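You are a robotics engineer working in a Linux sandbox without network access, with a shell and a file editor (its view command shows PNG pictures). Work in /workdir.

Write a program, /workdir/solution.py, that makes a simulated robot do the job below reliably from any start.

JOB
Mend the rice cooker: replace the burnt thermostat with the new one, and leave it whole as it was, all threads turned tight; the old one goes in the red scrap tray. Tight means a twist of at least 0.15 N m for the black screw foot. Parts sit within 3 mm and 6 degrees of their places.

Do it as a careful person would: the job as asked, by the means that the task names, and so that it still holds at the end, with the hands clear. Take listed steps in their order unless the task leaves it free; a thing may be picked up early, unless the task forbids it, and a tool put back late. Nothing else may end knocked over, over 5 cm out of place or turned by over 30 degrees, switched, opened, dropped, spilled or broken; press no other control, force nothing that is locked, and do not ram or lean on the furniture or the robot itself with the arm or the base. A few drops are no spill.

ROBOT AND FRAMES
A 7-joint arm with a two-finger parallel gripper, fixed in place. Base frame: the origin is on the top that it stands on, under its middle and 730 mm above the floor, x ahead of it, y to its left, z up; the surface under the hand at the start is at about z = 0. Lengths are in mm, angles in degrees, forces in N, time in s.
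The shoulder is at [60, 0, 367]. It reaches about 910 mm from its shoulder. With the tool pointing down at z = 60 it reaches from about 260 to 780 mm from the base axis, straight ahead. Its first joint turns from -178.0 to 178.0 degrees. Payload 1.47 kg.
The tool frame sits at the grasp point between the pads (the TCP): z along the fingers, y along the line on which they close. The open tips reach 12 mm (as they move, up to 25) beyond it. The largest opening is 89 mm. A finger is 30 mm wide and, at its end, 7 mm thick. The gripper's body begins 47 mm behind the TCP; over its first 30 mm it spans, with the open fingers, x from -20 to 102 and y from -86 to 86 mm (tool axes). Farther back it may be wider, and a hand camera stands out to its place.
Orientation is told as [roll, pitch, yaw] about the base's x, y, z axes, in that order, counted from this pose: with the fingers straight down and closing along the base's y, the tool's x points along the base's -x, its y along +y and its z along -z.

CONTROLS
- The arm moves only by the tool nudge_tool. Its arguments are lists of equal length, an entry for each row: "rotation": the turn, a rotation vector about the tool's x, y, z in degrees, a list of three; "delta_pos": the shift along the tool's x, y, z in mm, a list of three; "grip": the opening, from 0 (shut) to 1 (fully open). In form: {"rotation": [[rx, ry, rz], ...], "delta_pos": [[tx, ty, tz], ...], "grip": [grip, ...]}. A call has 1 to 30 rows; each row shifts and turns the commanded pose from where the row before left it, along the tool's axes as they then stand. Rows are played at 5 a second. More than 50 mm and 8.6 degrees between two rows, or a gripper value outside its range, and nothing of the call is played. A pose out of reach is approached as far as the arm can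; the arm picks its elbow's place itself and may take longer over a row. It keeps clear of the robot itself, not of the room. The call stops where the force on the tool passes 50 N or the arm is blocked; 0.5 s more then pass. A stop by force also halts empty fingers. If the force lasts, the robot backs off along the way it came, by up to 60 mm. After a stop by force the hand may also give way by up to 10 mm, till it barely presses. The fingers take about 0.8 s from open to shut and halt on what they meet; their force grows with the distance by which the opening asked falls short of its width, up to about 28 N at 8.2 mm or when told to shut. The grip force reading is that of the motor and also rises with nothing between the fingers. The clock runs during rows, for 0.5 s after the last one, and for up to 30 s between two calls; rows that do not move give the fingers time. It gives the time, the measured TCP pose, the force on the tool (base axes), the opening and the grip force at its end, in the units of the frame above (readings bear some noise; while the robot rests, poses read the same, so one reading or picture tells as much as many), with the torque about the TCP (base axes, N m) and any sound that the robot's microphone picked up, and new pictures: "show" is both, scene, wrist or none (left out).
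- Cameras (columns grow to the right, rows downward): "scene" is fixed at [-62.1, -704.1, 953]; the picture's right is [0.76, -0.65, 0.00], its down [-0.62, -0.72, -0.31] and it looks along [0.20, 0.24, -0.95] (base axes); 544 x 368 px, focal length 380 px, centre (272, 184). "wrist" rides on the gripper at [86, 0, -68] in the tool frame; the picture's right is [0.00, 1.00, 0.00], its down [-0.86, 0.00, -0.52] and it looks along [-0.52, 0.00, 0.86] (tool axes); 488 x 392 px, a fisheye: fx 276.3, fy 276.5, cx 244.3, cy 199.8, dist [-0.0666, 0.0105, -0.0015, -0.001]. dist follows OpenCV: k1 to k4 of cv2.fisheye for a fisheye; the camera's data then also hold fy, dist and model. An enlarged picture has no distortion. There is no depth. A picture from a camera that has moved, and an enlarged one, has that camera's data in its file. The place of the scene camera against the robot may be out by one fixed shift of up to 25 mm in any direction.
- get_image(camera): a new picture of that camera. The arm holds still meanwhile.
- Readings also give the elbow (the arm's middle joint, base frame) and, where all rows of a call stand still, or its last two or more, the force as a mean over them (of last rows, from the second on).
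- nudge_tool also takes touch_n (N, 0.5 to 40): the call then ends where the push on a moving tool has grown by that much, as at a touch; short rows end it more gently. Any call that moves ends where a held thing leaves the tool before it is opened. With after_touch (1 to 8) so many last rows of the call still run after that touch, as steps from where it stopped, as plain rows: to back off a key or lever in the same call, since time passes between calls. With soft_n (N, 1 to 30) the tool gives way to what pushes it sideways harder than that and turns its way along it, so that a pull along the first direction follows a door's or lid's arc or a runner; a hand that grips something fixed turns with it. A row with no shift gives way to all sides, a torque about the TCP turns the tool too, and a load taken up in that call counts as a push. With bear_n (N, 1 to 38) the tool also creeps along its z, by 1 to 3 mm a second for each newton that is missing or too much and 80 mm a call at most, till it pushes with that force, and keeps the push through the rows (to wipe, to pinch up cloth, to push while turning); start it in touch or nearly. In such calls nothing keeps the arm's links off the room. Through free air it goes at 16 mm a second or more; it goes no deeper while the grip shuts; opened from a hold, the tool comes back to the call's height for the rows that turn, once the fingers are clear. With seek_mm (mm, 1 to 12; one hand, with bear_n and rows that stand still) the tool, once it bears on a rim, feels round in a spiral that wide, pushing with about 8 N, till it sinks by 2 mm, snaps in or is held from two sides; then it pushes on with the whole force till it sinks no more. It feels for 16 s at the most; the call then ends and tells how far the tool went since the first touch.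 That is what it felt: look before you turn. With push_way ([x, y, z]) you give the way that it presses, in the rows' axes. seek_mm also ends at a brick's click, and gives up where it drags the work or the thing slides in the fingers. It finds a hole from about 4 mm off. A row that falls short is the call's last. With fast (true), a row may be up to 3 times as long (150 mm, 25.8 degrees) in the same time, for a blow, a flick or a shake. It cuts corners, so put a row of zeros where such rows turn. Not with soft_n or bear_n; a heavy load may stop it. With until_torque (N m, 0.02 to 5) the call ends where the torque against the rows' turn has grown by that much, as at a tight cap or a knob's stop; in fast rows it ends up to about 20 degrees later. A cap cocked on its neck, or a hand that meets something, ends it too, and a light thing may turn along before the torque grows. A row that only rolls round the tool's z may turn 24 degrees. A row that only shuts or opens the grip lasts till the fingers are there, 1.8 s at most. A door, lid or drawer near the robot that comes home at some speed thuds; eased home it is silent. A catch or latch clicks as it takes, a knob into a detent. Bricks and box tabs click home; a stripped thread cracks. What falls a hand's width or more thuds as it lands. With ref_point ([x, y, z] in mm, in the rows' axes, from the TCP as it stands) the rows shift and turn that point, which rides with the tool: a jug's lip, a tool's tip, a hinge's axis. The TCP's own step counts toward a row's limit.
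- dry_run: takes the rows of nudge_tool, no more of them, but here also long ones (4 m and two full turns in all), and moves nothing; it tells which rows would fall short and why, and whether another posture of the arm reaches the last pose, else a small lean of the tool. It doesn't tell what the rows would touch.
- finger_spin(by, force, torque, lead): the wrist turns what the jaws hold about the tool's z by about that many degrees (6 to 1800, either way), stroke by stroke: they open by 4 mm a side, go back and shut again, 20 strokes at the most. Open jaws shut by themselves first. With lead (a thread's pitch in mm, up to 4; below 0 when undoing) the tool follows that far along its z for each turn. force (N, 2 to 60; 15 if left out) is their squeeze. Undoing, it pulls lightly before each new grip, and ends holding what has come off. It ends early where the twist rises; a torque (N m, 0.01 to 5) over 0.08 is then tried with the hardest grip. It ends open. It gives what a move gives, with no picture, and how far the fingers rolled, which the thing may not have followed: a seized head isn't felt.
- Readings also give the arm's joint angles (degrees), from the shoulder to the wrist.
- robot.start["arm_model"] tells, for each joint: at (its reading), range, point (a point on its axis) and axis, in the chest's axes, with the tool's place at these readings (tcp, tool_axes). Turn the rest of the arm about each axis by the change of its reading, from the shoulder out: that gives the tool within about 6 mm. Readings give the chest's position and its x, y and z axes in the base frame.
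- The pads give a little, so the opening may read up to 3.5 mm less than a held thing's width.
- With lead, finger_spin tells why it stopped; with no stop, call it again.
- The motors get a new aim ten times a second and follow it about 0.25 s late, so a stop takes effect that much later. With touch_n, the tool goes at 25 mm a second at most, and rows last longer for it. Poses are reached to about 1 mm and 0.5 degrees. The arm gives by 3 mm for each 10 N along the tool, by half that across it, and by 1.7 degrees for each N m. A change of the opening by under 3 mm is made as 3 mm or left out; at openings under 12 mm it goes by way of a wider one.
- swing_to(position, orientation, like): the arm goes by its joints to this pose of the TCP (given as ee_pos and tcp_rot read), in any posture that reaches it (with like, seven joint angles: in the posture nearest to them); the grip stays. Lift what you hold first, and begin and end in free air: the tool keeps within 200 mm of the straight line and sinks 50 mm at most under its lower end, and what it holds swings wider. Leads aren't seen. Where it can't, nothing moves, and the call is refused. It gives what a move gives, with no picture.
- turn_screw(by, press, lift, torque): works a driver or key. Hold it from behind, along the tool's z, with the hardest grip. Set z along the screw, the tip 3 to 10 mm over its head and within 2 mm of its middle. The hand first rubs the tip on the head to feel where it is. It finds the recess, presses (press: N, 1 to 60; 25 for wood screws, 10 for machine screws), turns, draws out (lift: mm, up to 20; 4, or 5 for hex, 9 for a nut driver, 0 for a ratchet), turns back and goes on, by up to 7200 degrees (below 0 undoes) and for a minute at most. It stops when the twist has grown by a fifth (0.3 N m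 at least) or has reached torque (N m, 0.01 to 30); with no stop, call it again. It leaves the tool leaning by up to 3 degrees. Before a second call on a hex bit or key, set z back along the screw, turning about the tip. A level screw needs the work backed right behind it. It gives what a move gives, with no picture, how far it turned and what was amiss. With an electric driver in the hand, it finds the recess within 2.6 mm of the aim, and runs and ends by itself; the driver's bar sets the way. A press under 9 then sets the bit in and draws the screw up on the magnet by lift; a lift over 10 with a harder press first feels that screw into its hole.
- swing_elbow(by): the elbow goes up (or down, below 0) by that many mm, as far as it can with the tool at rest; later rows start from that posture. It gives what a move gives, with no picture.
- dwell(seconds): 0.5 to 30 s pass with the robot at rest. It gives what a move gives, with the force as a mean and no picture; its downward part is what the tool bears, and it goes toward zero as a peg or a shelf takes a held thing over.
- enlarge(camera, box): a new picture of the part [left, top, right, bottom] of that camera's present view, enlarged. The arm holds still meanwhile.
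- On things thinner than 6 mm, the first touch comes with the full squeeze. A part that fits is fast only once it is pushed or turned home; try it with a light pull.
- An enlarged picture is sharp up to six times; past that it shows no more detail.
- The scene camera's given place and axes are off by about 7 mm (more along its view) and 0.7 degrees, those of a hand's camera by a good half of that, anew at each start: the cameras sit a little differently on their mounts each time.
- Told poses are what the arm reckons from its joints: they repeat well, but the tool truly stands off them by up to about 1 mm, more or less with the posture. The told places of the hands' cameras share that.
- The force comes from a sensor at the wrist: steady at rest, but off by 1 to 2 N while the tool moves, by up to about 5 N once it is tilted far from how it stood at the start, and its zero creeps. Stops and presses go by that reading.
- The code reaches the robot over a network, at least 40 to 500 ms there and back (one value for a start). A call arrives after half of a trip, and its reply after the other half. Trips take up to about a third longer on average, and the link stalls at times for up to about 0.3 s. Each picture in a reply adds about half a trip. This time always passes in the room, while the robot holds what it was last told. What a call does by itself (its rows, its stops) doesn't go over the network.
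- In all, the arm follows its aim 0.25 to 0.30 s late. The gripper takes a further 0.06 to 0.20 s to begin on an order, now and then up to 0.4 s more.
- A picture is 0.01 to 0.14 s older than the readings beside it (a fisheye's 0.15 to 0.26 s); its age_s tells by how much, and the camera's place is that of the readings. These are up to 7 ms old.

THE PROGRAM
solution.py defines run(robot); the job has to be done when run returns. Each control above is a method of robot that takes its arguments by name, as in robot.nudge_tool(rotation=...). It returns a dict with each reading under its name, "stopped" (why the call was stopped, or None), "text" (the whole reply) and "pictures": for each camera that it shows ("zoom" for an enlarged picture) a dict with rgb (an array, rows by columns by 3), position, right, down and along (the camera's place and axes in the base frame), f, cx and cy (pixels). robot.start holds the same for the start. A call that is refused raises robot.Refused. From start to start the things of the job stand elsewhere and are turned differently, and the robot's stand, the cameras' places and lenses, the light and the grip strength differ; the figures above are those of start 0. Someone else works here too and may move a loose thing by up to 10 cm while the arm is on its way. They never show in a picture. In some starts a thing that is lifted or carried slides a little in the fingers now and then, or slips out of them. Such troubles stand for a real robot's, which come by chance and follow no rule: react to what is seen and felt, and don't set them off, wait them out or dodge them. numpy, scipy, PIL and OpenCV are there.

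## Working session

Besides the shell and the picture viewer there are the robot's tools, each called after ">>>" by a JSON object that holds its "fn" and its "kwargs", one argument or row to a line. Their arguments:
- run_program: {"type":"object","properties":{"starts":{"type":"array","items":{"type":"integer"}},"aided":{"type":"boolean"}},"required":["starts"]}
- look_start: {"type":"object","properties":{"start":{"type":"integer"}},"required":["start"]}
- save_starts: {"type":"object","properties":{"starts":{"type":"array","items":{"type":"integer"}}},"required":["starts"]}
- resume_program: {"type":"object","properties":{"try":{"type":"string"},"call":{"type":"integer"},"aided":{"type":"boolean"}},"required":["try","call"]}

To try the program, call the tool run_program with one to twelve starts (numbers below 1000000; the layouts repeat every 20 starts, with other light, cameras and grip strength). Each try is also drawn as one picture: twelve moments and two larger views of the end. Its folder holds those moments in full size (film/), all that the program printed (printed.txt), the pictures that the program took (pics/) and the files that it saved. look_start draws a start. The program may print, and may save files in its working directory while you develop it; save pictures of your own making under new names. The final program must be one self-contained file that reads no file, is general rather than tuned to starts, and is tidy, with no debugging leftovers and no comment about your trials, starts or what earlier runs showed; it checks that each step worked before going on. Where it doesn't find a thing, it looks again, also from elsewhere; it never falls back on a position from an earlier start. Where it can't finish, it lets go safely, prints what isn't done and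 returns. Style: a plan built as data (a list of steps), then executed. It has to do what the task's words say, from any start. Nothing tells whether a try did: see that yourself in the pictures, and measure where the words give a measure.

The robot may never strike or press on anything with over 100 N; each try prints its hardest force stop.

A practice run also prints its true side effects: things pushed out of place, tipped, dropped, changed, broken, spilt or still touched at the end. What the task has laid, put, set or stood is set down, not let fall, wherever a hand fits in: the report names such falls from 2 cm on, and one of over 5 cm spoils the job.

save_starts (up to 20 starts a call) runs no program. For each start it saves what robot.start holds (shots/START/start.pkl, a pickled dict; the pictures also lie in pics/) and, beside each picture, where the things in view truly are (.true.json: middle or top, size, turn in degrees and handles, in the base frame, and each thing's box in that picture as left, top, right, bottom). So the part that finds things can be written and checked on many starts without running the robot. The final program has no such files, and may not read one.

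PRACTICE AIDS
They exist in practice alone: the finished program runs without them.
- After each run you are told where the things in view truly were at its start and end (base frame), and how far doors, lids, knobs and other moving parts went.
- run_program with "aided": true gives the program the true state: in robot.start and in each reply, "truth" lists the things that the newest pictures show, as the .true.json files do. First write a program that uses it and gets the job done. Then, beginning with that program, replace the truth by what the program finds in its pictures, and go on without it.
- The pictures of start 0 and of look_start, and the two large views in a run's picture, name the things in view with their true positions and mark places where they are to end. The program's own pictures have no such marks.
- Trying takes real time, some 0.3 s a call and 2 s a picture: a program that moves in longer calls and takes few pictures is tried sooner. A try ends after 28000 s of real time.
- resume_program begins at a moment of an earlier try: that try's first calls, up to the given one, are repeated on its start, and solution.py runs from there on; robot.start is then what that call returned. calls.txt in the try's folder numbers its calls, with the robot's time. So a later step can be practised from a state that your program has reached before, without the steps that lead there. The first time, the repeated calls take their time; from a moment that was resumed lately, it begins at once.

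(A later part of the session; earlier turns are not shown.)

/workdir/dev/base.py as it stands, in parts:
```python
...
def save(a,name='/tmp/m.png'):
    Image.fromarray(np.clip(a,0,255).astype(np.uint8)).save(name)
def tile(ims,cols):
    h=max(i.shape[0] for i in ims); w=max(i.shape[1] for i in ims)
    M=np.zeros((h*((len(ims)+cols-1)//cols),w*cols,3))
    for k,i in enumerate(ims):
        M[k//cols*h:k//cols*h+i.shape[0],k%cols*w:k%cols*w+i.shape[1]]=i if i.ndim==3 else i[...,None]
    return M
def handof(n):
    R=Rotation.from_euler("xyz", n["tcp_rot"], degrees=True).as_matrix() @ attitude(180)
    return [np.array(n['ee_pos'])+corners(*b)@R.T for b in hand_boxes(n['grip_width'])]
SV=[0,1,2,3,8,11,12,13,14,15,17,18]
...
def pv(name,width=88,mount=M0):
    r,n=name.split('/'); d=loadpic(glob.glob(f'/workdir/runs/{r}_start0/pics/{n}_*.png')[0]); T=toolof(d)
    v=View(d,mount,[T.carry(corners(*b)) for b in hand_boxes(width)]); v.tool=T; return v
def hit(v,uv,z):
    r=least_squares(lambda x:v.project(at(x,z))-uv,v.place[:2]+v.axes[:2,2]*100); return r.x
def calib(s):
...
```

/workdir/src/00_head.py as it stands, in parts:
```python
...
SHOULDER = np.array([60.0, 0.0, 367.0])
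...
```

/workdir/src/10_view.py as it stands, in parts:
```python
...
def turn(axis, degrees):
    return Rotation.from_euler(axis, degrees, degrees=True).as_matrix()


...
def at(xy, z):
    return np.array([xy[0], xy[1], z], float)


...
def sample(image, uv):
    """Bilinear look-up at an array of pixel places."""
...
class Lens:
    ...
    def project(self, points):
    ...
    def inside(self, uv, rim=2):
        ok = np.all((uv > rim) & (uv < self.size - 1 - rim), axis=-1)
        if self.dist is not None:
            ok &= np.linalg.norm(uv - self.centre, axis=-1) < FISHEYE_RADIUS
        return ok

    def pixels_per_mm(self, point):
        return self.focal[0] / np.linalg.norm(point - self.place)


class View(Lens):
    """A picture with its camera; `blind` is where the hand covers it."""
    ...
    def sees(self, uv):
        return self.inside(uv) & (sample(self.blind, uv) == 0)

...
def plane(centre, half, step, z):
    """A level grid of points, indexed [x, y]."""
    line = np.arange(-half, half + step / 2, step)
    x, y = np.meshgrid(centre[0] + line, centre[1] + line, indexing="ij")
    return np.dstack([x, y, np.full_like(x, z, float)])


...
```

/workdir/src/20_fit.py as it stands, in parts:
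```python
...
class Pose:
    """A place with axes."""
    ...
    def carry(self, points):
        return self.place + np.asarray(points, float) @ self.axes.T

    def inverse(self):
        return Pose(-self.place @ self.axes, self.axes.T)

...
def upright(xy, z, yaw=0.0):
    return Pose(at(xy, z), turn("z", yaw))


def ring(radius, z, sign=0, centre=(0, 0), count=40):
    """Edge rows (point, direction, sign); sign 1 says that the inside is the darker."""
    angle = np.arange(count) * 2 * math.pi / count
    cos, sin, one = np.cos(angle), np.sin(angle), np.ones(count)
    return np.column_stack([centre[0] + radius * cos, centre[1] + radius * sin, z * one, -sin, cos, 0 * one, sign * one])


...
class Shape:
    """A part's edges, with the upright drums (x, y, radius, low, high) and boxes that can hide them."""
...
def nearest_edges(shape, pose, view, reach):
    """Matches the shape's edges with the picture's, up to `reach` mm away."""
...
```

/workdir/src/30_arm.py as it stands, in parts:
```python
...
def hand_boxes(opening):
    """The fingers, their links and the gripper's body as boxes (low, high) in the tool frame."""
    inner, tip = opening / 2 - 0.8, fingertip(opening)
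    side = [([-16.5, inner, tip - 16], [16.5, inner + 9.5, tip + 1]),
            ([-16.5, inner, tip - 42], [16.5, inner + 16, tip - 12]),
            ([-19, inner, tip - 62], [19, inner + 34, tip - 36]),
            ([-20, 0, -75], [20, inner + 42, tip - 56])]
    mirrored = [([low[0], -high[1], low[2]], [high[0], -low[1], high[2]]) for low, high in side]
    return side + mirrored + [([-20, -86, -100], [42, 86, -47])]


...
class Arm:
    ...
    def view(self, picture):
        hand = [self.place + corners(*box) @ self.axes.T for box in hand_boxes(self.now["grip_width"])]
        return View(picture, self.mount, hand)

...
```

View /tmp/m.png

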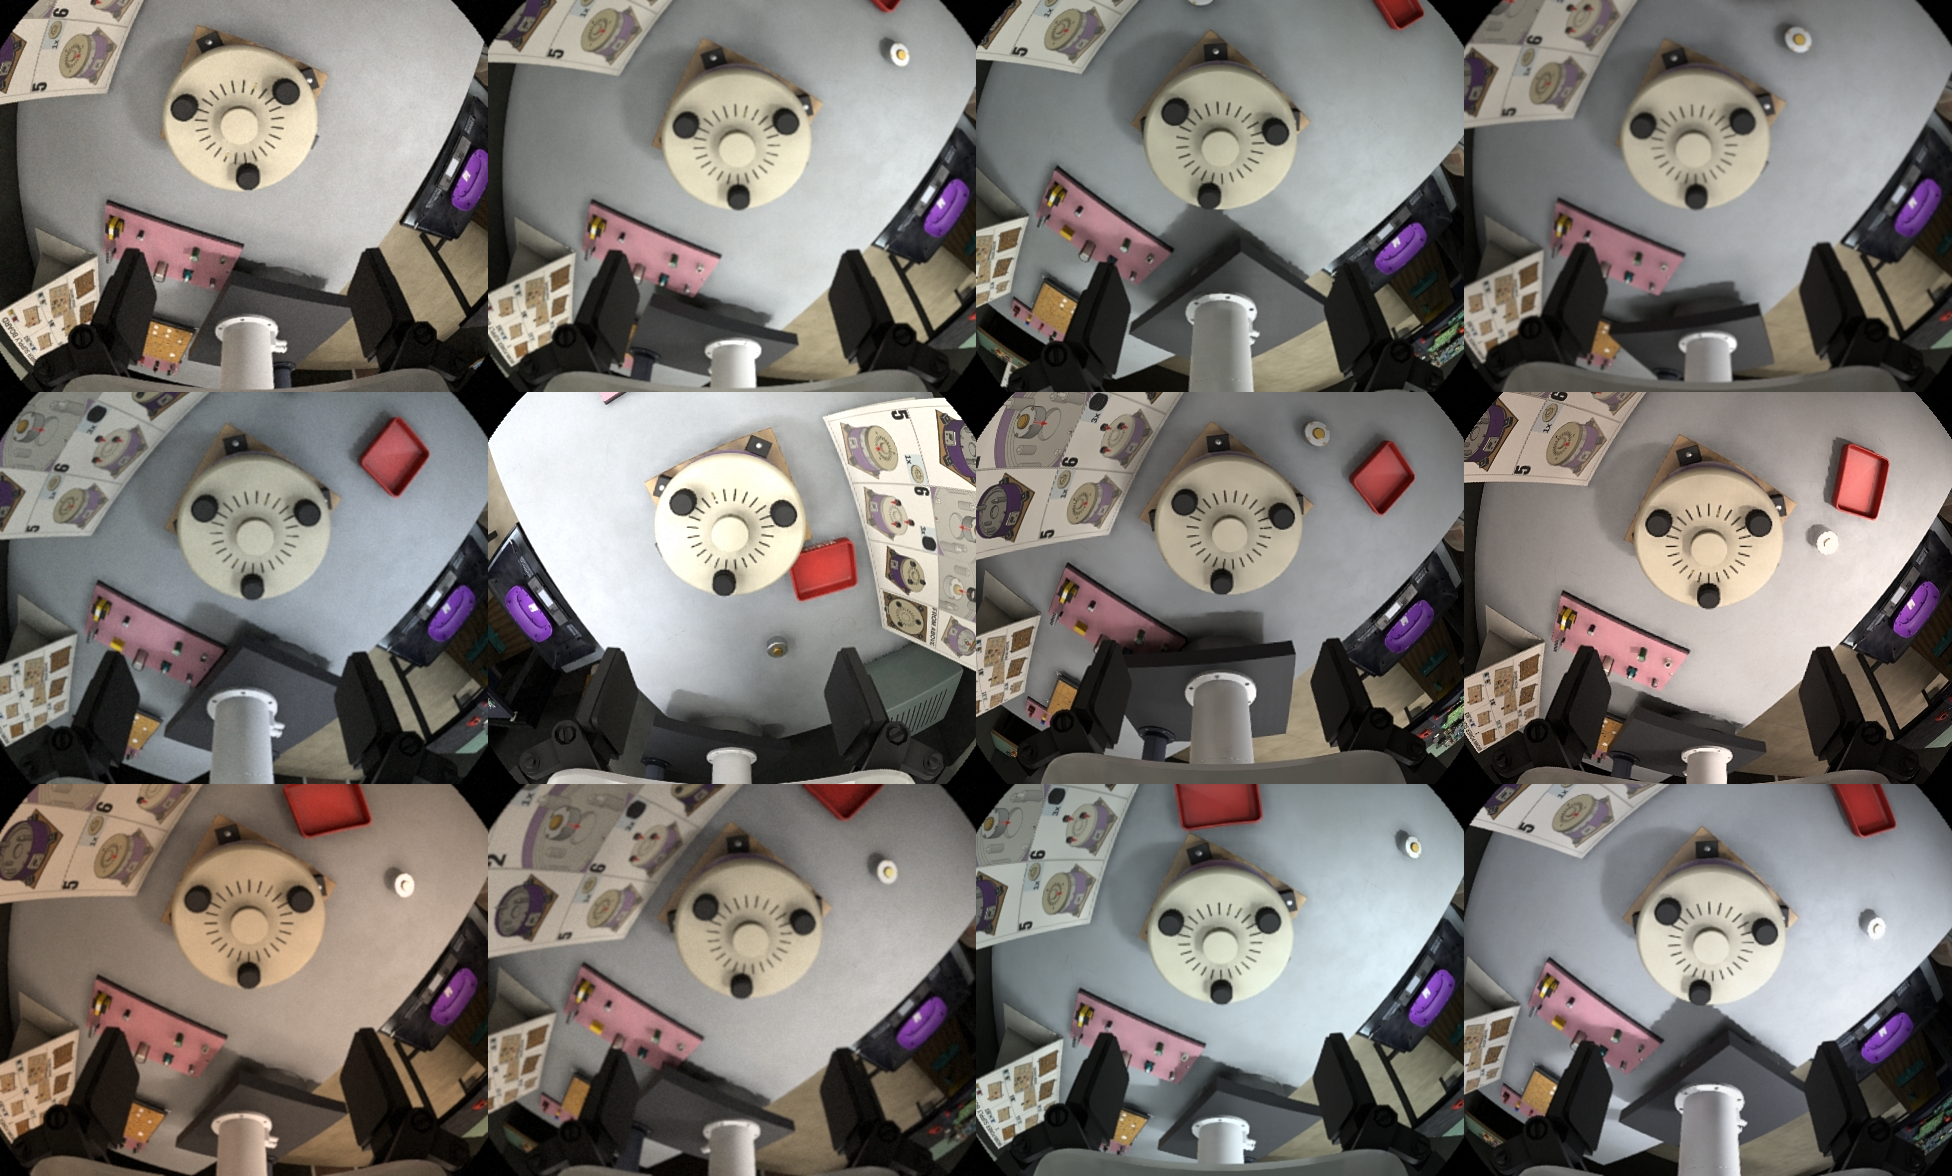

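```bash
cd /workdir && cat >> src/10_view.py <<'E'


def bare_table(view):
    """The pixels that show bare table: the largest plain stretch, and others like it."""
    level = np.log(cv2.GaussianBlur(view.rgb, (0, 0), 1.3) + 12)
    slope = np.sqrt(sum(np.gradient(level, axis=axis) ** 2 for axis in (0, 1)).mean(-1))
    pixels = np.dstack(np.indices(slope.shape)[::-1]).astype(float)
    plain = (slope < 0.016) & view.inside(pixels) & (view.blind == 0) & (view.smooth.mean(-1) > 35)
    plain = cv2.morphologyEx(plain.astype(np.uint8), cv2.MORPH_OPEN, np.ones((5, 5), np.uint8))
    count, labels, stats, _ = cv2.connectedComponentsWithStats(plain, connectivity=4)
    if count < 2:
        return plain
    large = [k for k in 1 + np.argsort(-stats[1:, cv2.CC_STAT_AREA]) if stats[k, cv2.CC_STAT_AREA] > 2500]
    tones = [np.median(level[labels == k], axis=0) for k in large]
    alike = [k for k, tone in zip(large, tones) if np.ptp(tone - tones[0]) < 0.06 and (tone - tones[0]).mean() > -0.5]
    return cv2.dilate(np.isin(labels, alike).astype(np.uint8), np.ones((3, 3), np.uint8))
E
cat > /tmp/a.py <<'E'
exec(open('/workdir/dev/base.py').read())
ims=[]
for k,s in enumerate(SV):
    saved,start,vs,mount,p=calib(s)
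    i=[0,2,4,9,10][(k+1)%5]
    v=View(saved[i][0],mount,handof(saved[i][1])); m=bare_table(v)
    im=v.rgb.copy(); im[m>0]=im[m>0]*[0.6,1,0.6]; im[v.blind>0]=im[v.blind>0]*[1,1,1]+[0,0,80]
    ims.append(im)
save(tile(ims,4))
E
python /tmp/a.py
```

```text
(no output)
```

View /tmp/m.png

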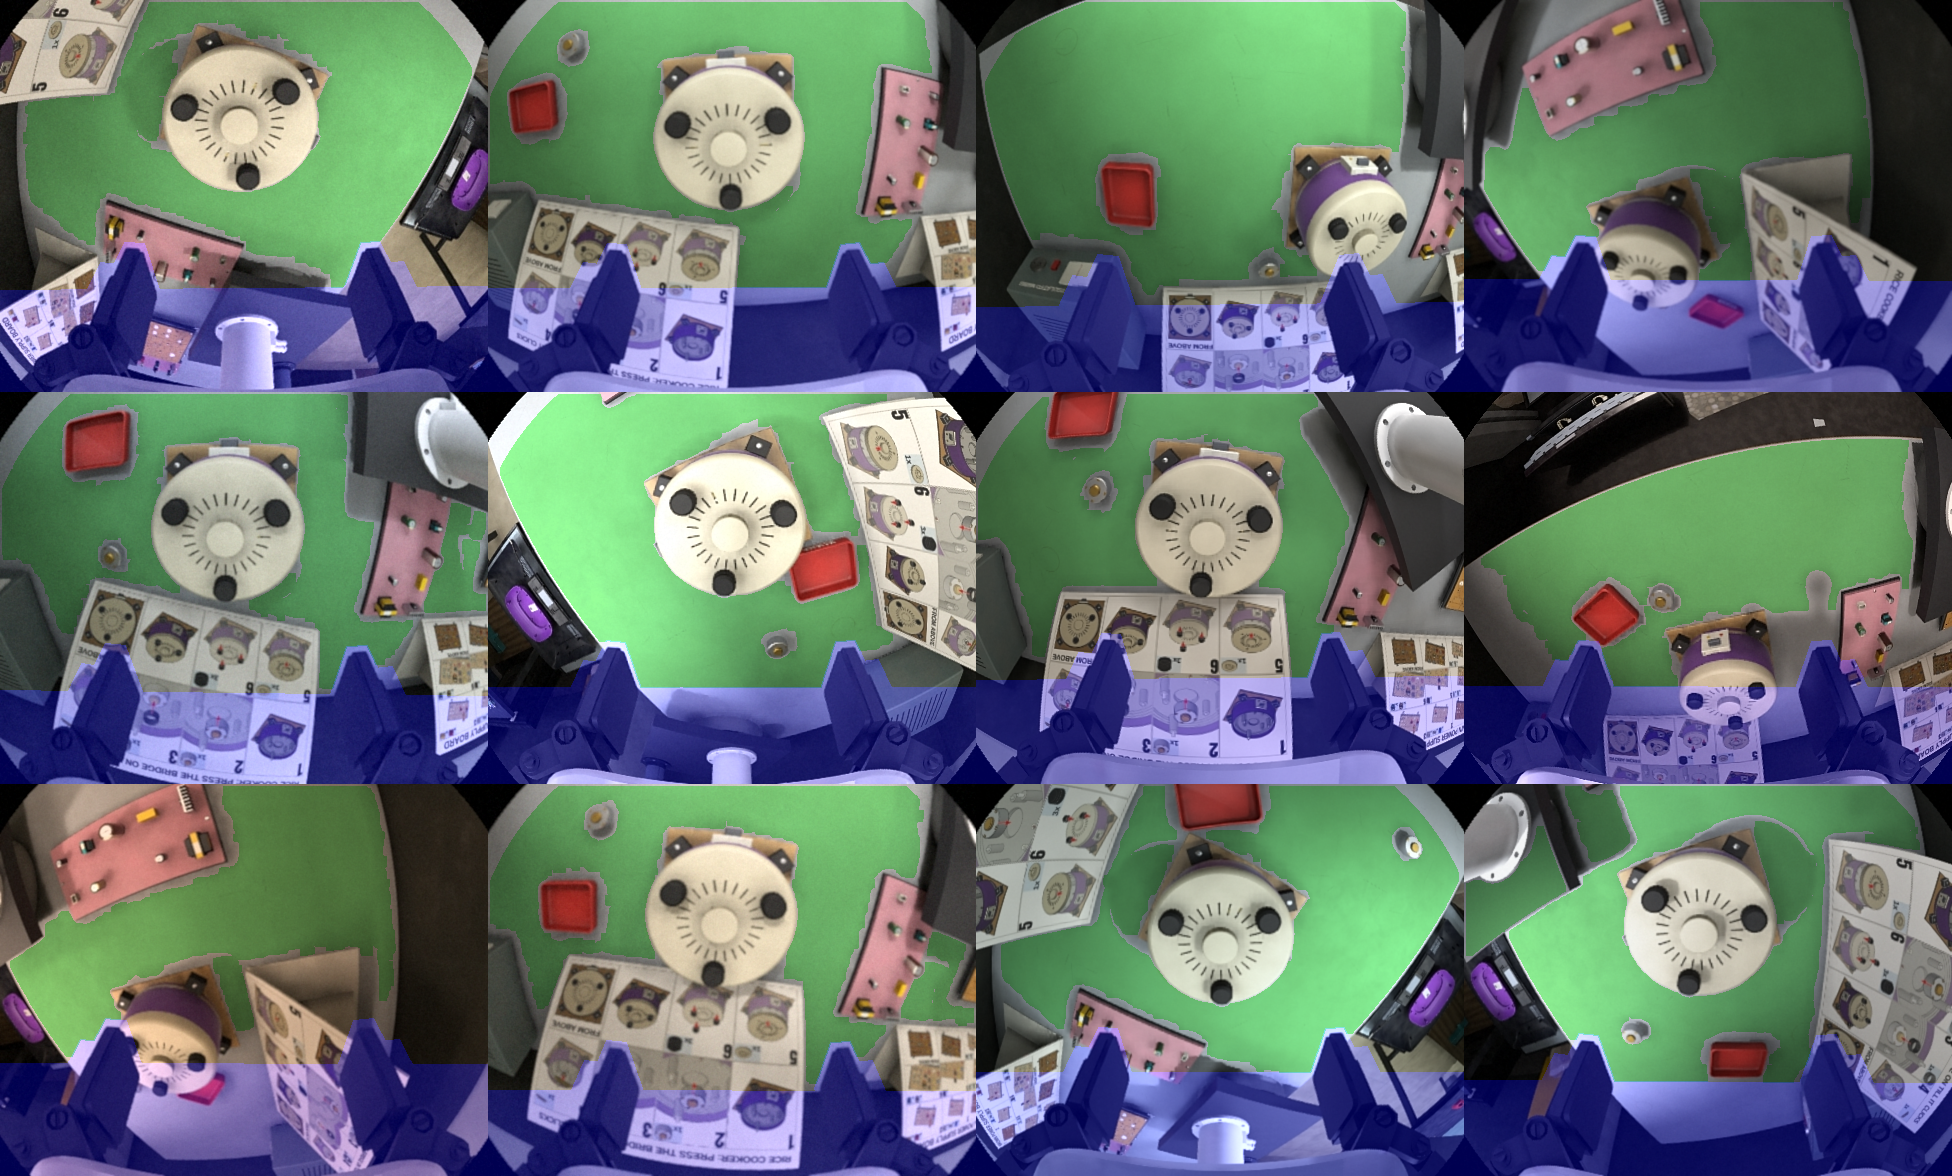

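```bash
cd /workdir && cat dev/lib.py | head -80; grep -v "^ *$" runs/010_start0/printed.txt | cut -c1-170 | sed -n '1,40p'
```

```text
import numpy as np, cv2, math, json
from scipy.spatial.transform import Rotation as Rot
R0 = np.diag([-1.0, 1.0, -1.0])
def rot_of(rpy): return Rot.from_euler('xyz', rpy, degrees=True).as_matrix() @ R0
def down(yaw, pitch=0, roll=0): return Rot.from_euler('z', yaw, degrees=True).as_matrix() @ rot_of([roll, pitch, 0])
class Arm:
    def __init__(s, robot):
        s.r = robot; s.last = robot.start; s.grip = min(1.0, robot.start['grip_width']/88.7)
    @property
    def p(s): return np.array(s.last['ee_pos'], float)
    @property
    def R(s): return rot_of(s.last['tcp_rot'])
    def log(s, tag):
        l = s.last
        print(tag, 't', l['t'], 'p', l['ee_pos'], 'r', l['tcp_rot'], 'F', l['ft_force'], 'T', l['wrist_torque'], 'w', l['grip_width'], 'gf', l['gripper_force'], 'stop', (l['stopped'] or '')[:70])
        std = ('t:', 'ee_pos', 'tcp_rot', 'ft_force', 'wrist_torque', 'grip_width', 'gripper_force', 'joint angles', 'elbow', 'chest')
        for ln in l['text'].split('\n'):
            if not ln.startswith(std+('truth','joints allow','mean force','stopped')): print('      |', ln[:400])
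    def call(s, name, tag='', **k):
        out = getattr(s.r, name)(**k)
        if 'ee_pos' in out: s.last = out; s.log(name + ' ' + tag)
        return out
    def move(s, p=None, R=None, grip=None, step=40, astep=8, tag='', hold=0, **k):
        p0, Ra = s.p, s.R
        p = p0 if p is None else np.array(p, float); R = Ra if R is None else R
        if grip is not None: s.grip = grip
        rv = Rot.from_matrix(Ra.T @ R).as_rotvec(degrees=True)
        n = max(1, math.ceil(np.linalg.norm(p - p0) / step), math.ceil(np.linalg.norm(rv) / astep))
        rows = []
        for i in range(n):
            Ri = Ra @ Rot.from_rotvec(rv * i / n, degrees=True).as_matrix()
            rows.append(((rv / n).tolist(), (Ri.T @ (p - p0) / n).tolist()))
        rows += [([0, 0, 0], [0, 0, 0])] * hold
        for i in range(0, len(rows), 30):
            c = rows[i:i + 30]
            out = s.call('nudge_tool', tag, rotation=[a for a, b in c], delta_pos=[b for a, b in c], grip=[s.grip] * len(c), **k)
            if out['stopped']: break
        return out
    def rel(s, d, n=1, rot=(0, 0, 0), grip=None, tag='', hold=0, **k):
        if grip is not None: s.grip = grip
        dt = (s.R.T @ np.array(d, float) / n).tolist()
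        return s.call('nudge_tool', tag, rotation=[[r / n for r in rot]] * n + [[0,0,0]]*hold, delta_pos=[dt] * n+ [[0,0,0]]*hold, grip=[s.grip] * (n+hold), **k)
    def truth(s, out=None):
        for t in (out or s.last).get('truth', []): print('      T', t)
def tip(w): 
    y = 35.465 - (88.7 - w) / 2
    return 12 + math.sqrt(55**2 - y*y) - 42.04
def zoom_at(a, P, half=60, cam='wrist'):
    # enlarge about a base-frame point
    R = a.R; c = a.p + R @ np.array([86, 0, -68.])
    right = R @ np.array([0,1,0.]); dn = R @ np.array([-0.8555,0,-0.5177]); al = R @ np.array([-0.5177,0,0.8555])
    d = np.array(P) - c; x, y, z = d @ right, d @ dn, d @ al
    th = math.atan2(math.hypot(x, y), z); r = th*(1-0.0666*th**2+0.0105*th**4); k = 276.3*r/max(1e-6,math.hypot(x,y))
    u, v = 244.3 + k*x, 199.8 + k*y
    b = [int(max(0,u-half)), int(max(0,v-half)), int(min(488,u+half)), int(min(392,v+half))]
    return a.r.enlarge(camera='wrist', box=b)
def azim(p): return math.degrees(math.atan2(p[1], p[0]-60))
def cur_yaw(a):
    y = a.last['tcp_rot'][2]; want = 180 + azim(a.p) - a.last['joint angles'][6]
    return y + 360*round((want-y)/360)
def goto(a, p, yaw=None, grip=None, step=45, pitch=0, **k):
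    p=np.array(p,float); y0=cur_yaw(a)
    if yaw is None: yaw=y0
    yaw = yaw + 360*round((180+azim(p)-yaw)/360)
    if grip is not None: a.grip=grip
    p0=a.p; n=max(1,math.ceil(np.linalg.norm(p-p0)/step),math.ceil((abs(yaw-y0)+abs(pitch-a.last["tcp_rot"][1]))/8))
    R=a.R; rows=[]; E=Rot.from_matrix(down(y0).T@R).as_rotvec(); E1=Rot.from_matrix(down(0).T@down(0,pitch)).as_rotvec()
    for i in range(1,n+1):
        Ri=down(y0+(yaw-y0)*i/n)@Rot.from_rotvec(E+(E1-E)*i/n).as_matrix()
        rows.append((Rot.from_matrix(R.T@Ri).as_rotvec(degrees=True).tolist(),(R.T@(p-p0)/n).tolist())); R=Ri
    for i in range(0,n,30):
        c=rows[i:i+30]
        o=a.call('nudge_tool','goto',rotation=[x for x,y in c],delta_pos=[y for x,y in c],grip=[a.grip]*len(c),**k)
        if o['stopped']: break
    return o
def spin(a,deg,dz,grip,per=24,**k):
    n=math.ceil(abs(deg)/per); a.grip=grip
    return a.call('nudge_tool','spin',rotation=[[0,0,deg/n]]*n,delta_pos=[[0,0,-dz/n]]*n,grip=[grip]*n,**k)
def tr(o,*names):
    for t in o.get('truth',[]):
[(92.0, 122.0)]
nudge_tool spin t 622.5 p [278.0, -379.9, 139.0] r [-0.2, 0.2, 32.3] F [1.6, 2.4, 1.0] T [-0.08, 0.0, 0.02] w 26.4 gf 28.0 stop 
[(146.0, 122.0)]
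  yaw 27.3 Tz -0.02 w 26.4 [(141.0, 122.0)] None
  yaw 22.4 Tz -0.01 w 26.4 [(136.0, 122.0)] None
  yaw 17.2 Tz 0.0 w 26.4 [(131.0, 122.0)] None
  yaw 12.4 Tz -0.02 w 26.8 [(126.0, 122.0)] None
  yaw 7.1 Tz 0.02 w 26.4 [(121.0, 122.0)] None
  yaw 2.1 Tz 0.03 w 26.8 [(115.0, 122.0)] None
  yaw -2.9 Tz -0.02 w 26.8 [(110.0, 122.0)] None
  yaw -8.0 Tz -0.02 w 26.8 [(105.0, 122.0)] None
  yaw -12.9 Tz -0.07 w 26.8 [(100.0, 122.0)] None
  yaw -17.6 Tz 0.22 w 26.4 [(96.0, 122.0)] None
  yaw -22.5 Tz 0.2 w 26.4 [(91.0, 122.0)] None
  yaw -27.3 Tz 0.45 w 26.4 [(87.0, 122.0)] None
  yaw -32.1 Tz 0.53 w 26.4 [(84.0, 122.0)] None
  yaw -37.4 Tz 0.39 w 27.2 [(82.0, 122.0)] None
  yaw -42.4 Tz 0.28 w 27.6 [(82.0, 122.0)] None
  yaw -47.5 Tz 0.41 w 27.9 [(82.0, 122.0)] None
  yaw -52.7 Tz 0.33 w 27.9 [(82.0, 122.0)] None
  yaw -57.6 Tz 0.15 w 27.9 [(82.0, 122.0)] None
undo
  yaw -54.4 Tz -0.34 w 27.9 [(82.0, 122.0)] None
  yaw -50.4 Tz -0.26 w 27.9 [(82.0, 122.0)] None
  yaw -46.2 Tz -0.2 w 27.9 [(82.0, 122.0)] None
  yaw -42.0 Tz -0.05 w 27.6 [(82.0, 122.0)] None
  yaw -38.0 Tz -0.04 w 27.2 [(82.0, 122.0)] None
  yaw -33.9 Tz 0.03 w 26.4 [(82.0, 122.0)] None
  yaw -30.5 Tz -0.38 w 26.8 [(82.0, 122.0)] None
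  yaw -26.5 Tz -0.24 w 26.8 [(85.0, 122.0)] None
  yaw -22.6 Tz -0.24 w 26.8 [(89.0, 122.0)] None
  yaw -18.5 Tz -0.12 w 26.8 [(93.0, 122.0)] None
nudge_tool  t 666.1 p [277.6, -380.5, 138.1] r [-0.1, -0.2, -18.4] F [0.2, 0.3, -0.1] T [-0.05, 0.04, -0.01] w 39.5 gf 0.0 stop 
nudge_tool spin t 667.8 p [276.8, -380.5, 138.5] r [-0.1, 0.2, 82.8] F [0.1, 0.2, -0.2] T [-0.05, 0.03, 0.0] w 39.5 gf 0.0 stop 
[(93.0, 122.0)]
finger_spin  t 680.2 p [277.2, -380.8, 138.5] r [-0.3, 0.2, 70.6] F [0.3, 0.2, -0.1] T [-0.04, 0.05, 0.0] w 41.6 gf 0.1 stop the twist at the wrist rose to the torque ask
      | fingers rolled: 1.0
      | strokes: 2
1.6
gripper_force: 0.1
```

```bash
cd /workdir && grep -n -i -E "snap|pop|left the" runs/00[78]_start0/printed.txt | cut -c1-420 | head; sed -n '275,292p' runs/007_start0/calls.txt | cut -c1-260
```

```text
runs/007_start0/printed.txt:8:      | heard: pop
runs/007_start0/printed.txt:85:nudge_tool goto t 406.2 p [171.7, -729.4, 58.1] r [-0.1, 27.2, 98.8] F [-0.1, -0.1, 0.2] T [0.01, -0.03, 0.01] w 26.4 gf 0.1 stop stopped in row 1: the held thing left the tool; the commanded pose is 
runs/008_start0/printed.txt:72:      | heard: snap
```

```bash
cd /workdir && python - <<'E'
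p='/workdir/src/30_arm.py'
s=open(p).read()
s=s.replace('''            ([-20, 0, -75], [20, inner + 42, tip - 56])]''','''            ([-20, inner - 20, -75], [20, inner + 42, tip - 56])]''').replace("[42, 86, -47])]","[33, 86, -47])]")
open(p,'w').write(s)
E
cat > /tmp/a.py <<'E'
exec(open('/workdir/dev/base.py').read())
ims=[]
for k,s in enumerate(SV):
    saved,start,vs,mount,p=calib(s)
    g=plane((0,0),700,3,0); g=p.carry(g@turn('z',0).T); g[...,2]=0
    g=plane((0,0),720,3,0)@turn('z',p.yaw+180).T+at(p.place,0)
    bare=np.zeros(g.shape[:2],int); col=np.zeros(g.shape); best=np.full(g.shape[:2],1e9)
    for i in (0,2,4):
        v=View(saved[i][0],mount,handof(saved[i][1])); m=bare_table(v)
        uv=v.project(g); ok=v.sees(uv); b=ok&(sample(m,uv)>0); bare+=b
        d=np.where(ok,np.linalg.norm(uv-v.centre,axis=-1)-1000*b,1e9); c=sample(v.rgb,uv)
        col[d<best]=c[d<best]; best=np.minimum(best,d)
    col[bare>0]*=[0.6,1,0.6]
    r=np.linalg.norm(g[...,:2]-SHOULDER[:2],axis=-1); col[(abs(r-680)<2)|(abs(r-260)<2)]=[255,255,0]
    col[abs(np.abs(g[...,:2]).max(-1)-170)<2]=[255,0,255]
    ims.append(col)
save(tile(ims,4))
E
python /tmp/a.py
```

```text
(no output)
```

View /tmp/m.png

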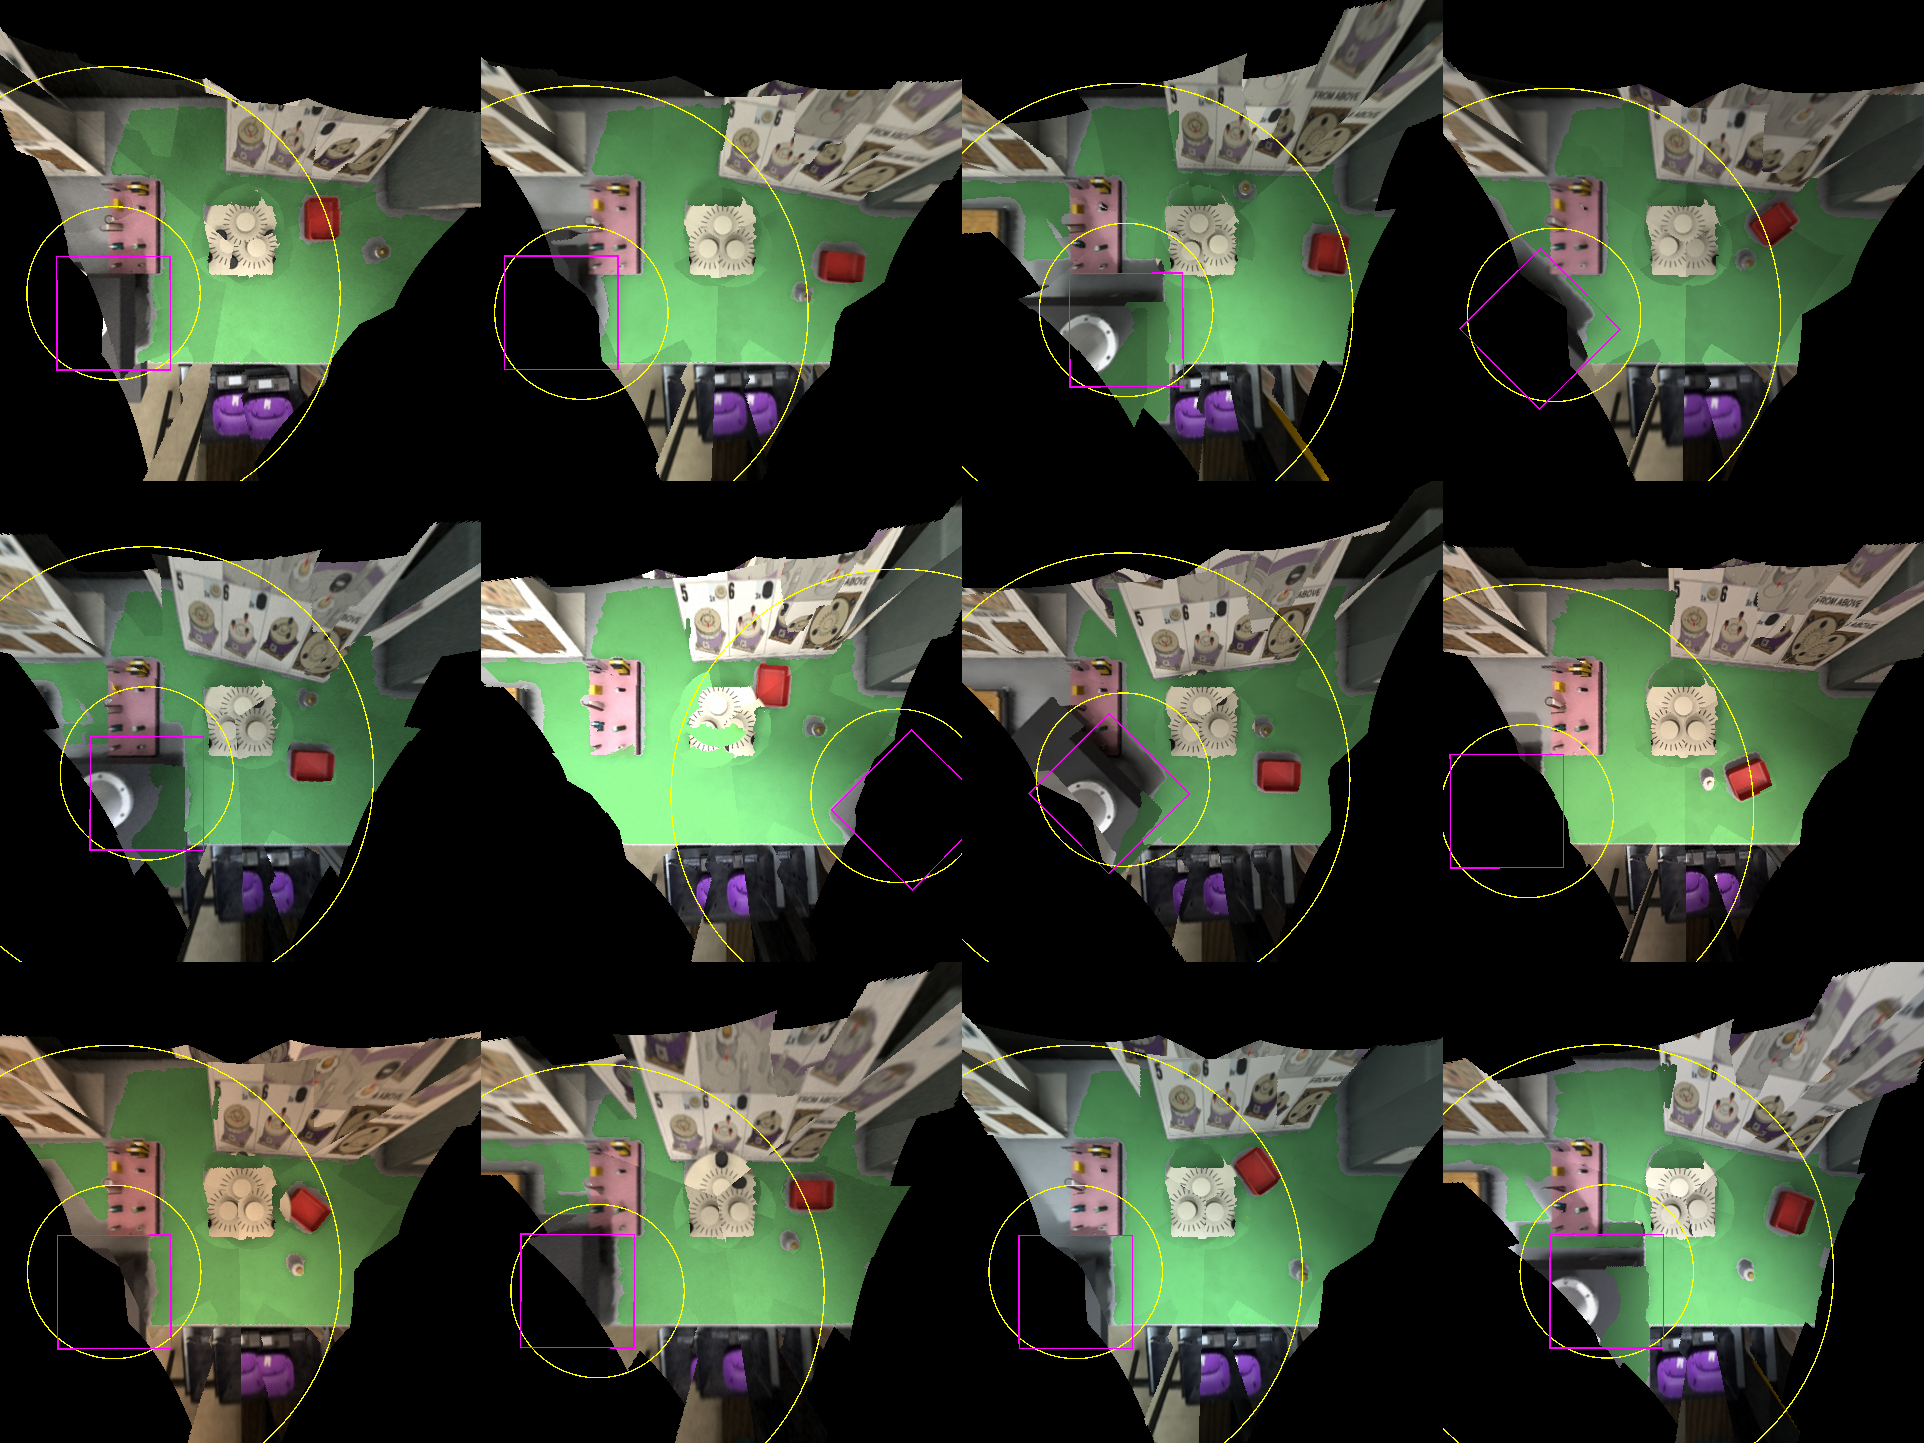

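```bash
cd /workdir && cat > /tmp/a.py <<'E'
exec(open('/workdir/dev/base.py').read())
ims=[]
def grid(im,half,step,every=10):
    im=255*(im/255)**0.8; n=im.shape[0]
    for k in np.arange(-half//every*every,half+1,every):
        p=int(round((k+half)/step))
        if 0<=p<n: im[p,::4]=[0,255,0] if k else [255,255,0]; im[::4,p]=[0,255,0] if k else [255,255,0]
    return im
for n,z in (('006/220',109),('006/220',89),('007/271',69)):
    v=pv(n); g=plane((217.5,-380.2),95,0.3,z); ims.append(grid(sample(v.rgb,v.project(g)),95,0.3))
saved,start,vs,mount,p=calib(8)
T=[t for t in saved[2][1]['truth'] if 'tray' in t['name']][0]; print(T)
v=View(saved[2][0],mount)
for z in (25,4):
    g=upright(T['top'],0,T['yaw']).carry(plane((0,0),70,0.222,z)); ims.append(grid(sample(v.rgb,v.project(g)),70,0.222))
v=pv('009/383'); g=plane((276.4,-611),70,0.222,25); ims.append(grid(sample(v.rgb,v.project(g)),70,0.222))
save(tile(ims,3))
E
python /tmp/a.py
```

```text
{'name': 'scrap tray', 'top': [91.0, -484.0, 4.0], 'size': [104.0, 79.0], 'yaw': -93.0}
```

View /tmp/m.png

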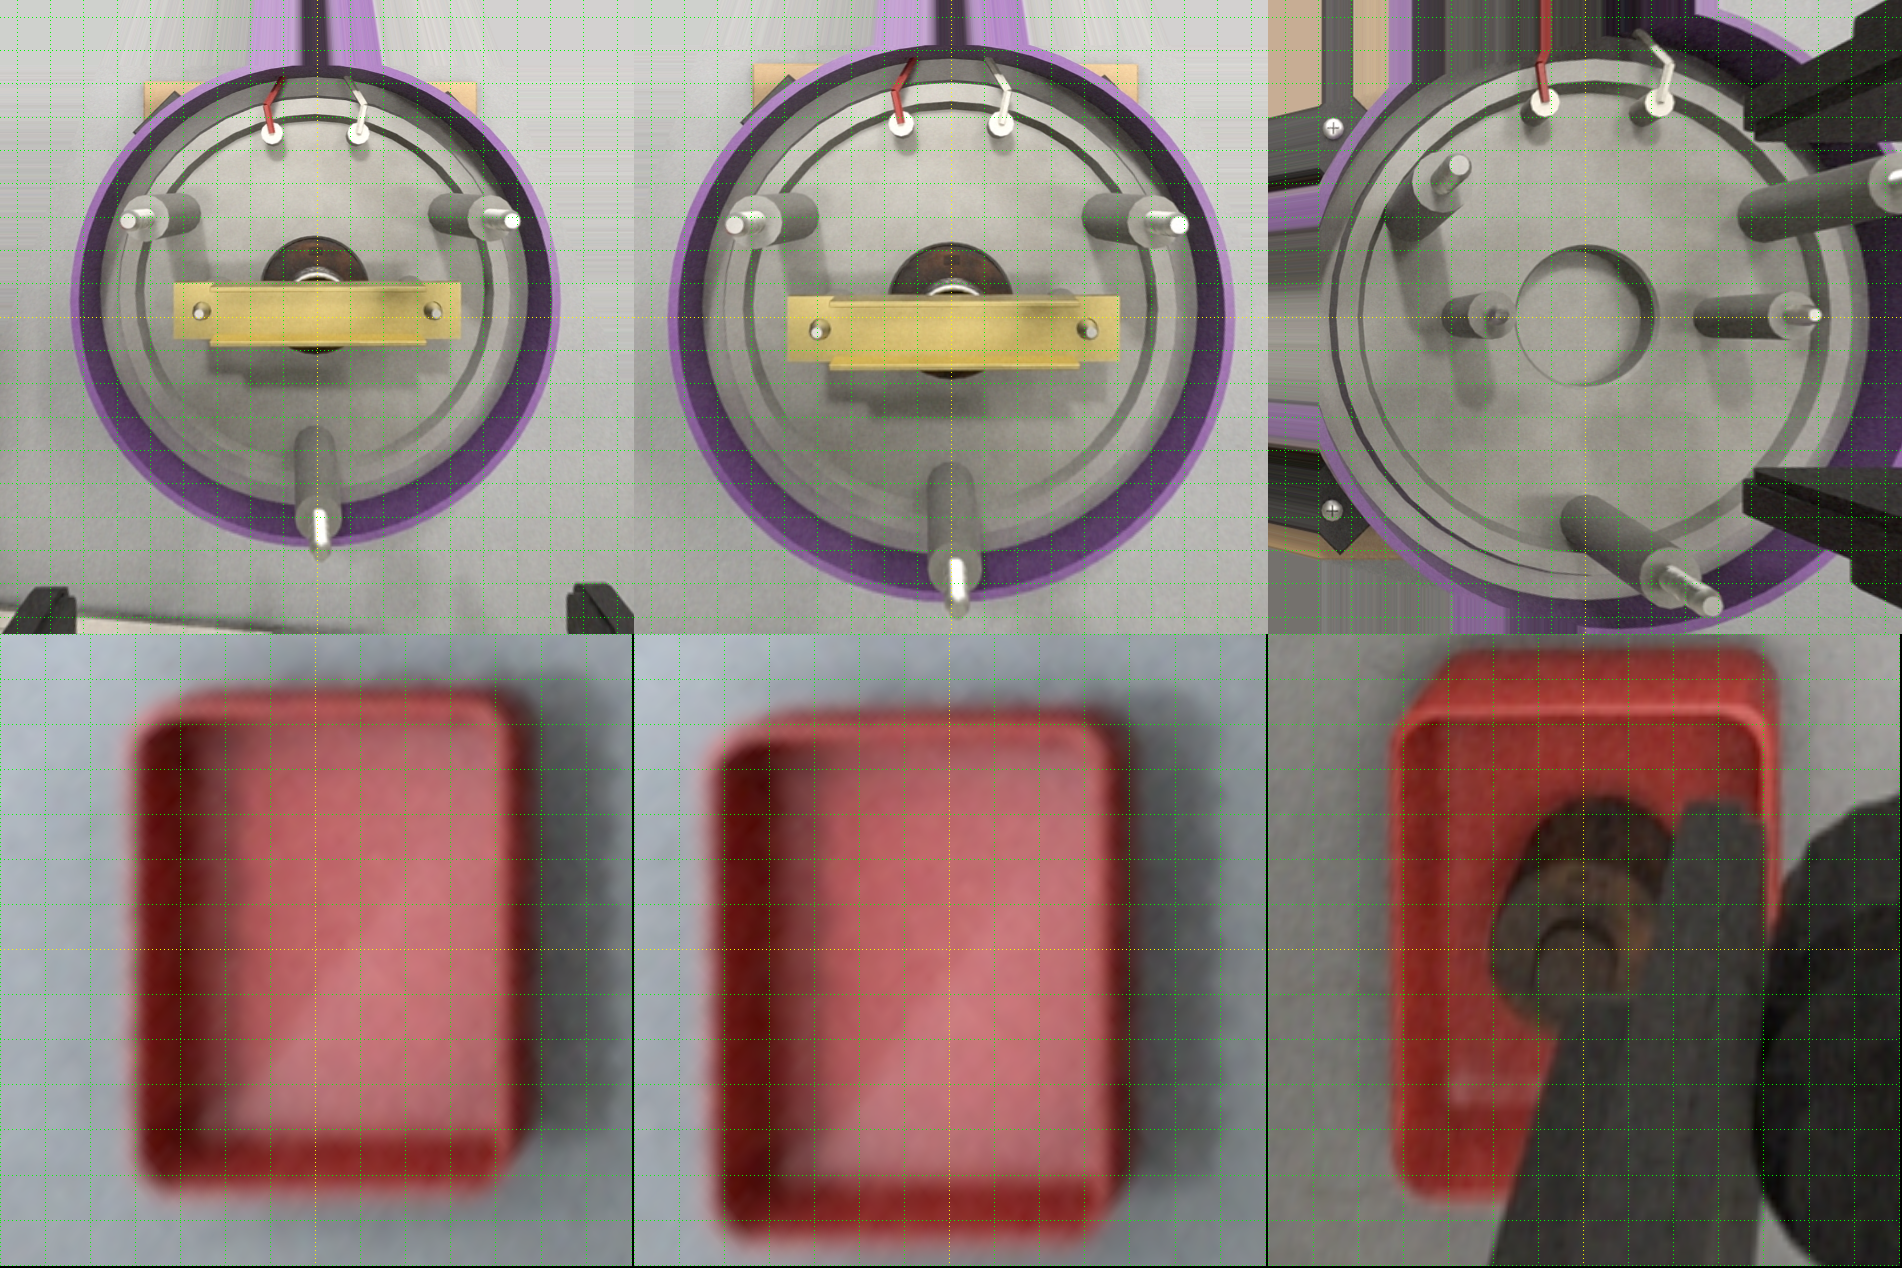

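```bash
cd /workdir && cat >> dev/base.py <<'E'
def refine(rings,drums,cases,iters=4,extra=[]):
    # rings: (r,z,sign,centres)
    r0=np.array([r[:2] for r in rings],float); cur=r0.copy()
    for it in range(iters):
        groups=[np.vstack([ring(r,z,g[2],c) for c in g[3]]) for (r,z),g in zip(cur,rings)]
        shape=Shape(groups+extra,drums=drums); data=[]
        for k,(vs,p,fr) in enumerate(cases):
            if any(fr): p,sh=fit(shape,p,vs,fr,reaches=(1.5,1,.6)); cases[k]=(vs,p,fr)
            for v in vs:
                for i,g in enumerate(rings):
                    for c in g[3]:
                        pts,found,n,w=nearest_edges(Shape([ring(*cur[i],g[2],c)],drums=drums),p,v,1 if it<2 else 0.5)
                        if len(w): data.append((v,p,pts,found,n,w,i,np.array(c)))
        def res(x):
            x=x.reshape(-1,2); out=[]
            for v,p,pts,found,n,w,i,c in data:
                q=pts.copy(); q[:,:2]=c+(q[:,:2]-c)*x[i,0]/cur[i,0]; q[:,2]=x[i,1]
                out.append(((v.project(p.carry(q))-found)*n).sum(1)/v.pixels_per_mm(p.place)/0.2*np.sqrt(w))
            return np.concatenate(out+[(x-r0).ravel()/0.5])
        cur=least_squares(res,cur.ravel(),loss='cauchy').x.reshape(-1,2)
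    print(np.round(cur,2).tolist(),[round(float(np.mean(np.concatenate([d[5] for d in data if d[6]==i]))),2) for i in range(len(rings))])
    for c in cases[:12]: print('   ',c[1].place,round(c[1].yaw,1))
E
cat > /tmp/a.py <<'E'
exec(open('/workdir/dev/base.py').read())
O=[(0,0)]
cases=[([pv(n)],upright((217.5,-380.2),0),[2,2,0,0,0,2]) for n in ('006/218','006/220','006/222','006/224','007/210','007/271')]
refine([(85,89,0,O),(82,89,0,O),(7,109,0,STUDS),(2.5,122,0,STUDS),(65,70,0,O)],[(x,y,6.7,60,108.7) for x,y in STUDS]+[(x,y,2.3,60,121.7) for x,y in STUDS],cases)
cases=[([pv(n,52)],upright((217.5,-380.2),0),[0]*6) for n in ('007/261','007/271')]
refine([(21,70,0,O),(5.5,99,0,[(0,36),(0,-36)])],[],cases)
print('spring')
v=pv('007/246',40); cases=[([v],upright(hit(v,[268,257],11),0),[2,2,0,0,0,0]),([pv('007/234',40)],upright((217.5,-380.2),86),[2,2,0,0,0,0])]
v=pv('008/327',40); cases.append(([v],upright(hit(v,[270,248],97),86),[2,2,0,0,0,0]))
for n in ('007/240','008/320'):
    v=pv(n,25); cases.append(([v],Pose(v.tool.carry([0,0,26.5])),[2,2,0.3,0,0,0]))
refine([(11.9,1,0,O),(11.9,10.6,0,O),(10.1,10.8,0,O)],[(0,0,11.5,0,10.2)],cases)
for c in cases: print((c[0][0].tool.inverse()@c[1]).place)
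print(open('/workdir/runs/007_start0/printed.txt').read().count('touch'))
E
python /tmp/a.py; grep -h -i "touch" runs/00[789]_start0/printed.txt | cut -c1-230 | head -8; head -c 600 runs/007_start0/calls.txt
```

```text
[[86.15, 87.88], [83.0, 87.92], [6.98, 109.21], [1.96, 122.28], [65.81, 68.69]] [0.94, 0.96, 0.88, 0.9, 0.54]
    [ 218.23 -381.79    0.  ] 0.0
    [ 217.83 -379.71    0.  ] -0.0
    [ 217.75 -380.79    0.  ] -0.3
    [ 217.43 -380.94    0.  ] 0.1
    [ 217.58 -380.89    0.  ] -0.2
    [ 217.67 -381.22    0.  ] -0.1
[[20.71, 69.22], [5.8, 98.5]] [0.94, 0.52]
    [ 217.5 -380.2    0. ] 0.0
    [ 217.5 -380.2    0. ] 0.0
spring
[[11.59, 0.42], [11.84, 10.57], [10.44, 10.87]] [0.89, 0.95, 0.97]
    [ -30.21 -562.04    0.  ] 0.0
    [ 217.71 -380.06   86.  ] 0.0
    [ 216.74 -382.96   86.  ] 0.0
    [ 216.22 -379.4   163.74] 0.0
    [ -31.01 -559.71  163.25] 0.0
[ 1.74  0.05 89.69]
[-0.01 -1.08 83.08]
[ 3.67 -0.1  83.64]
[-0.54  0.11 26.32]
[ 0.05 -0.03 25.85]
0
1 2.2 s nudge_tool
2 4.5 s nudge_tool
3 5.4 s nudge_tool
4 6.2 s nudge_tool
5 7.1 s nudge_tool
6 8.0 s nudge_tool
7 8.9 s nudge_tool
8 9.7 s nudge_tool
9 10.6 s nudge_tool
10 11.5 s nudge_tool
11 12.4 s nudge_tool
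12 13.2 s nudge_tool
13 14.1 s nudge_tool
14 15.0 s nudge_tool
15 15.8 s nudge_tool
16 16.7 s nudge_tool
17 17.6 s nudge_tool
18 18.5 s nudge_tool
19 19.3 s nudge_tool
20 20.2 s nudge_tool
21 21.1 s nudge_tool
22 22.6 s nudge_tool
23 23.4 s nudge_tool
24 25.5 s nudge_tool
25 26.8 s nudge_tool
26 30.2 s nudge_tool
27 31.7 s nudge_tool
28 32.6 s nudge_tool
29 33.9 s nudge_tool
30 37.3 
```

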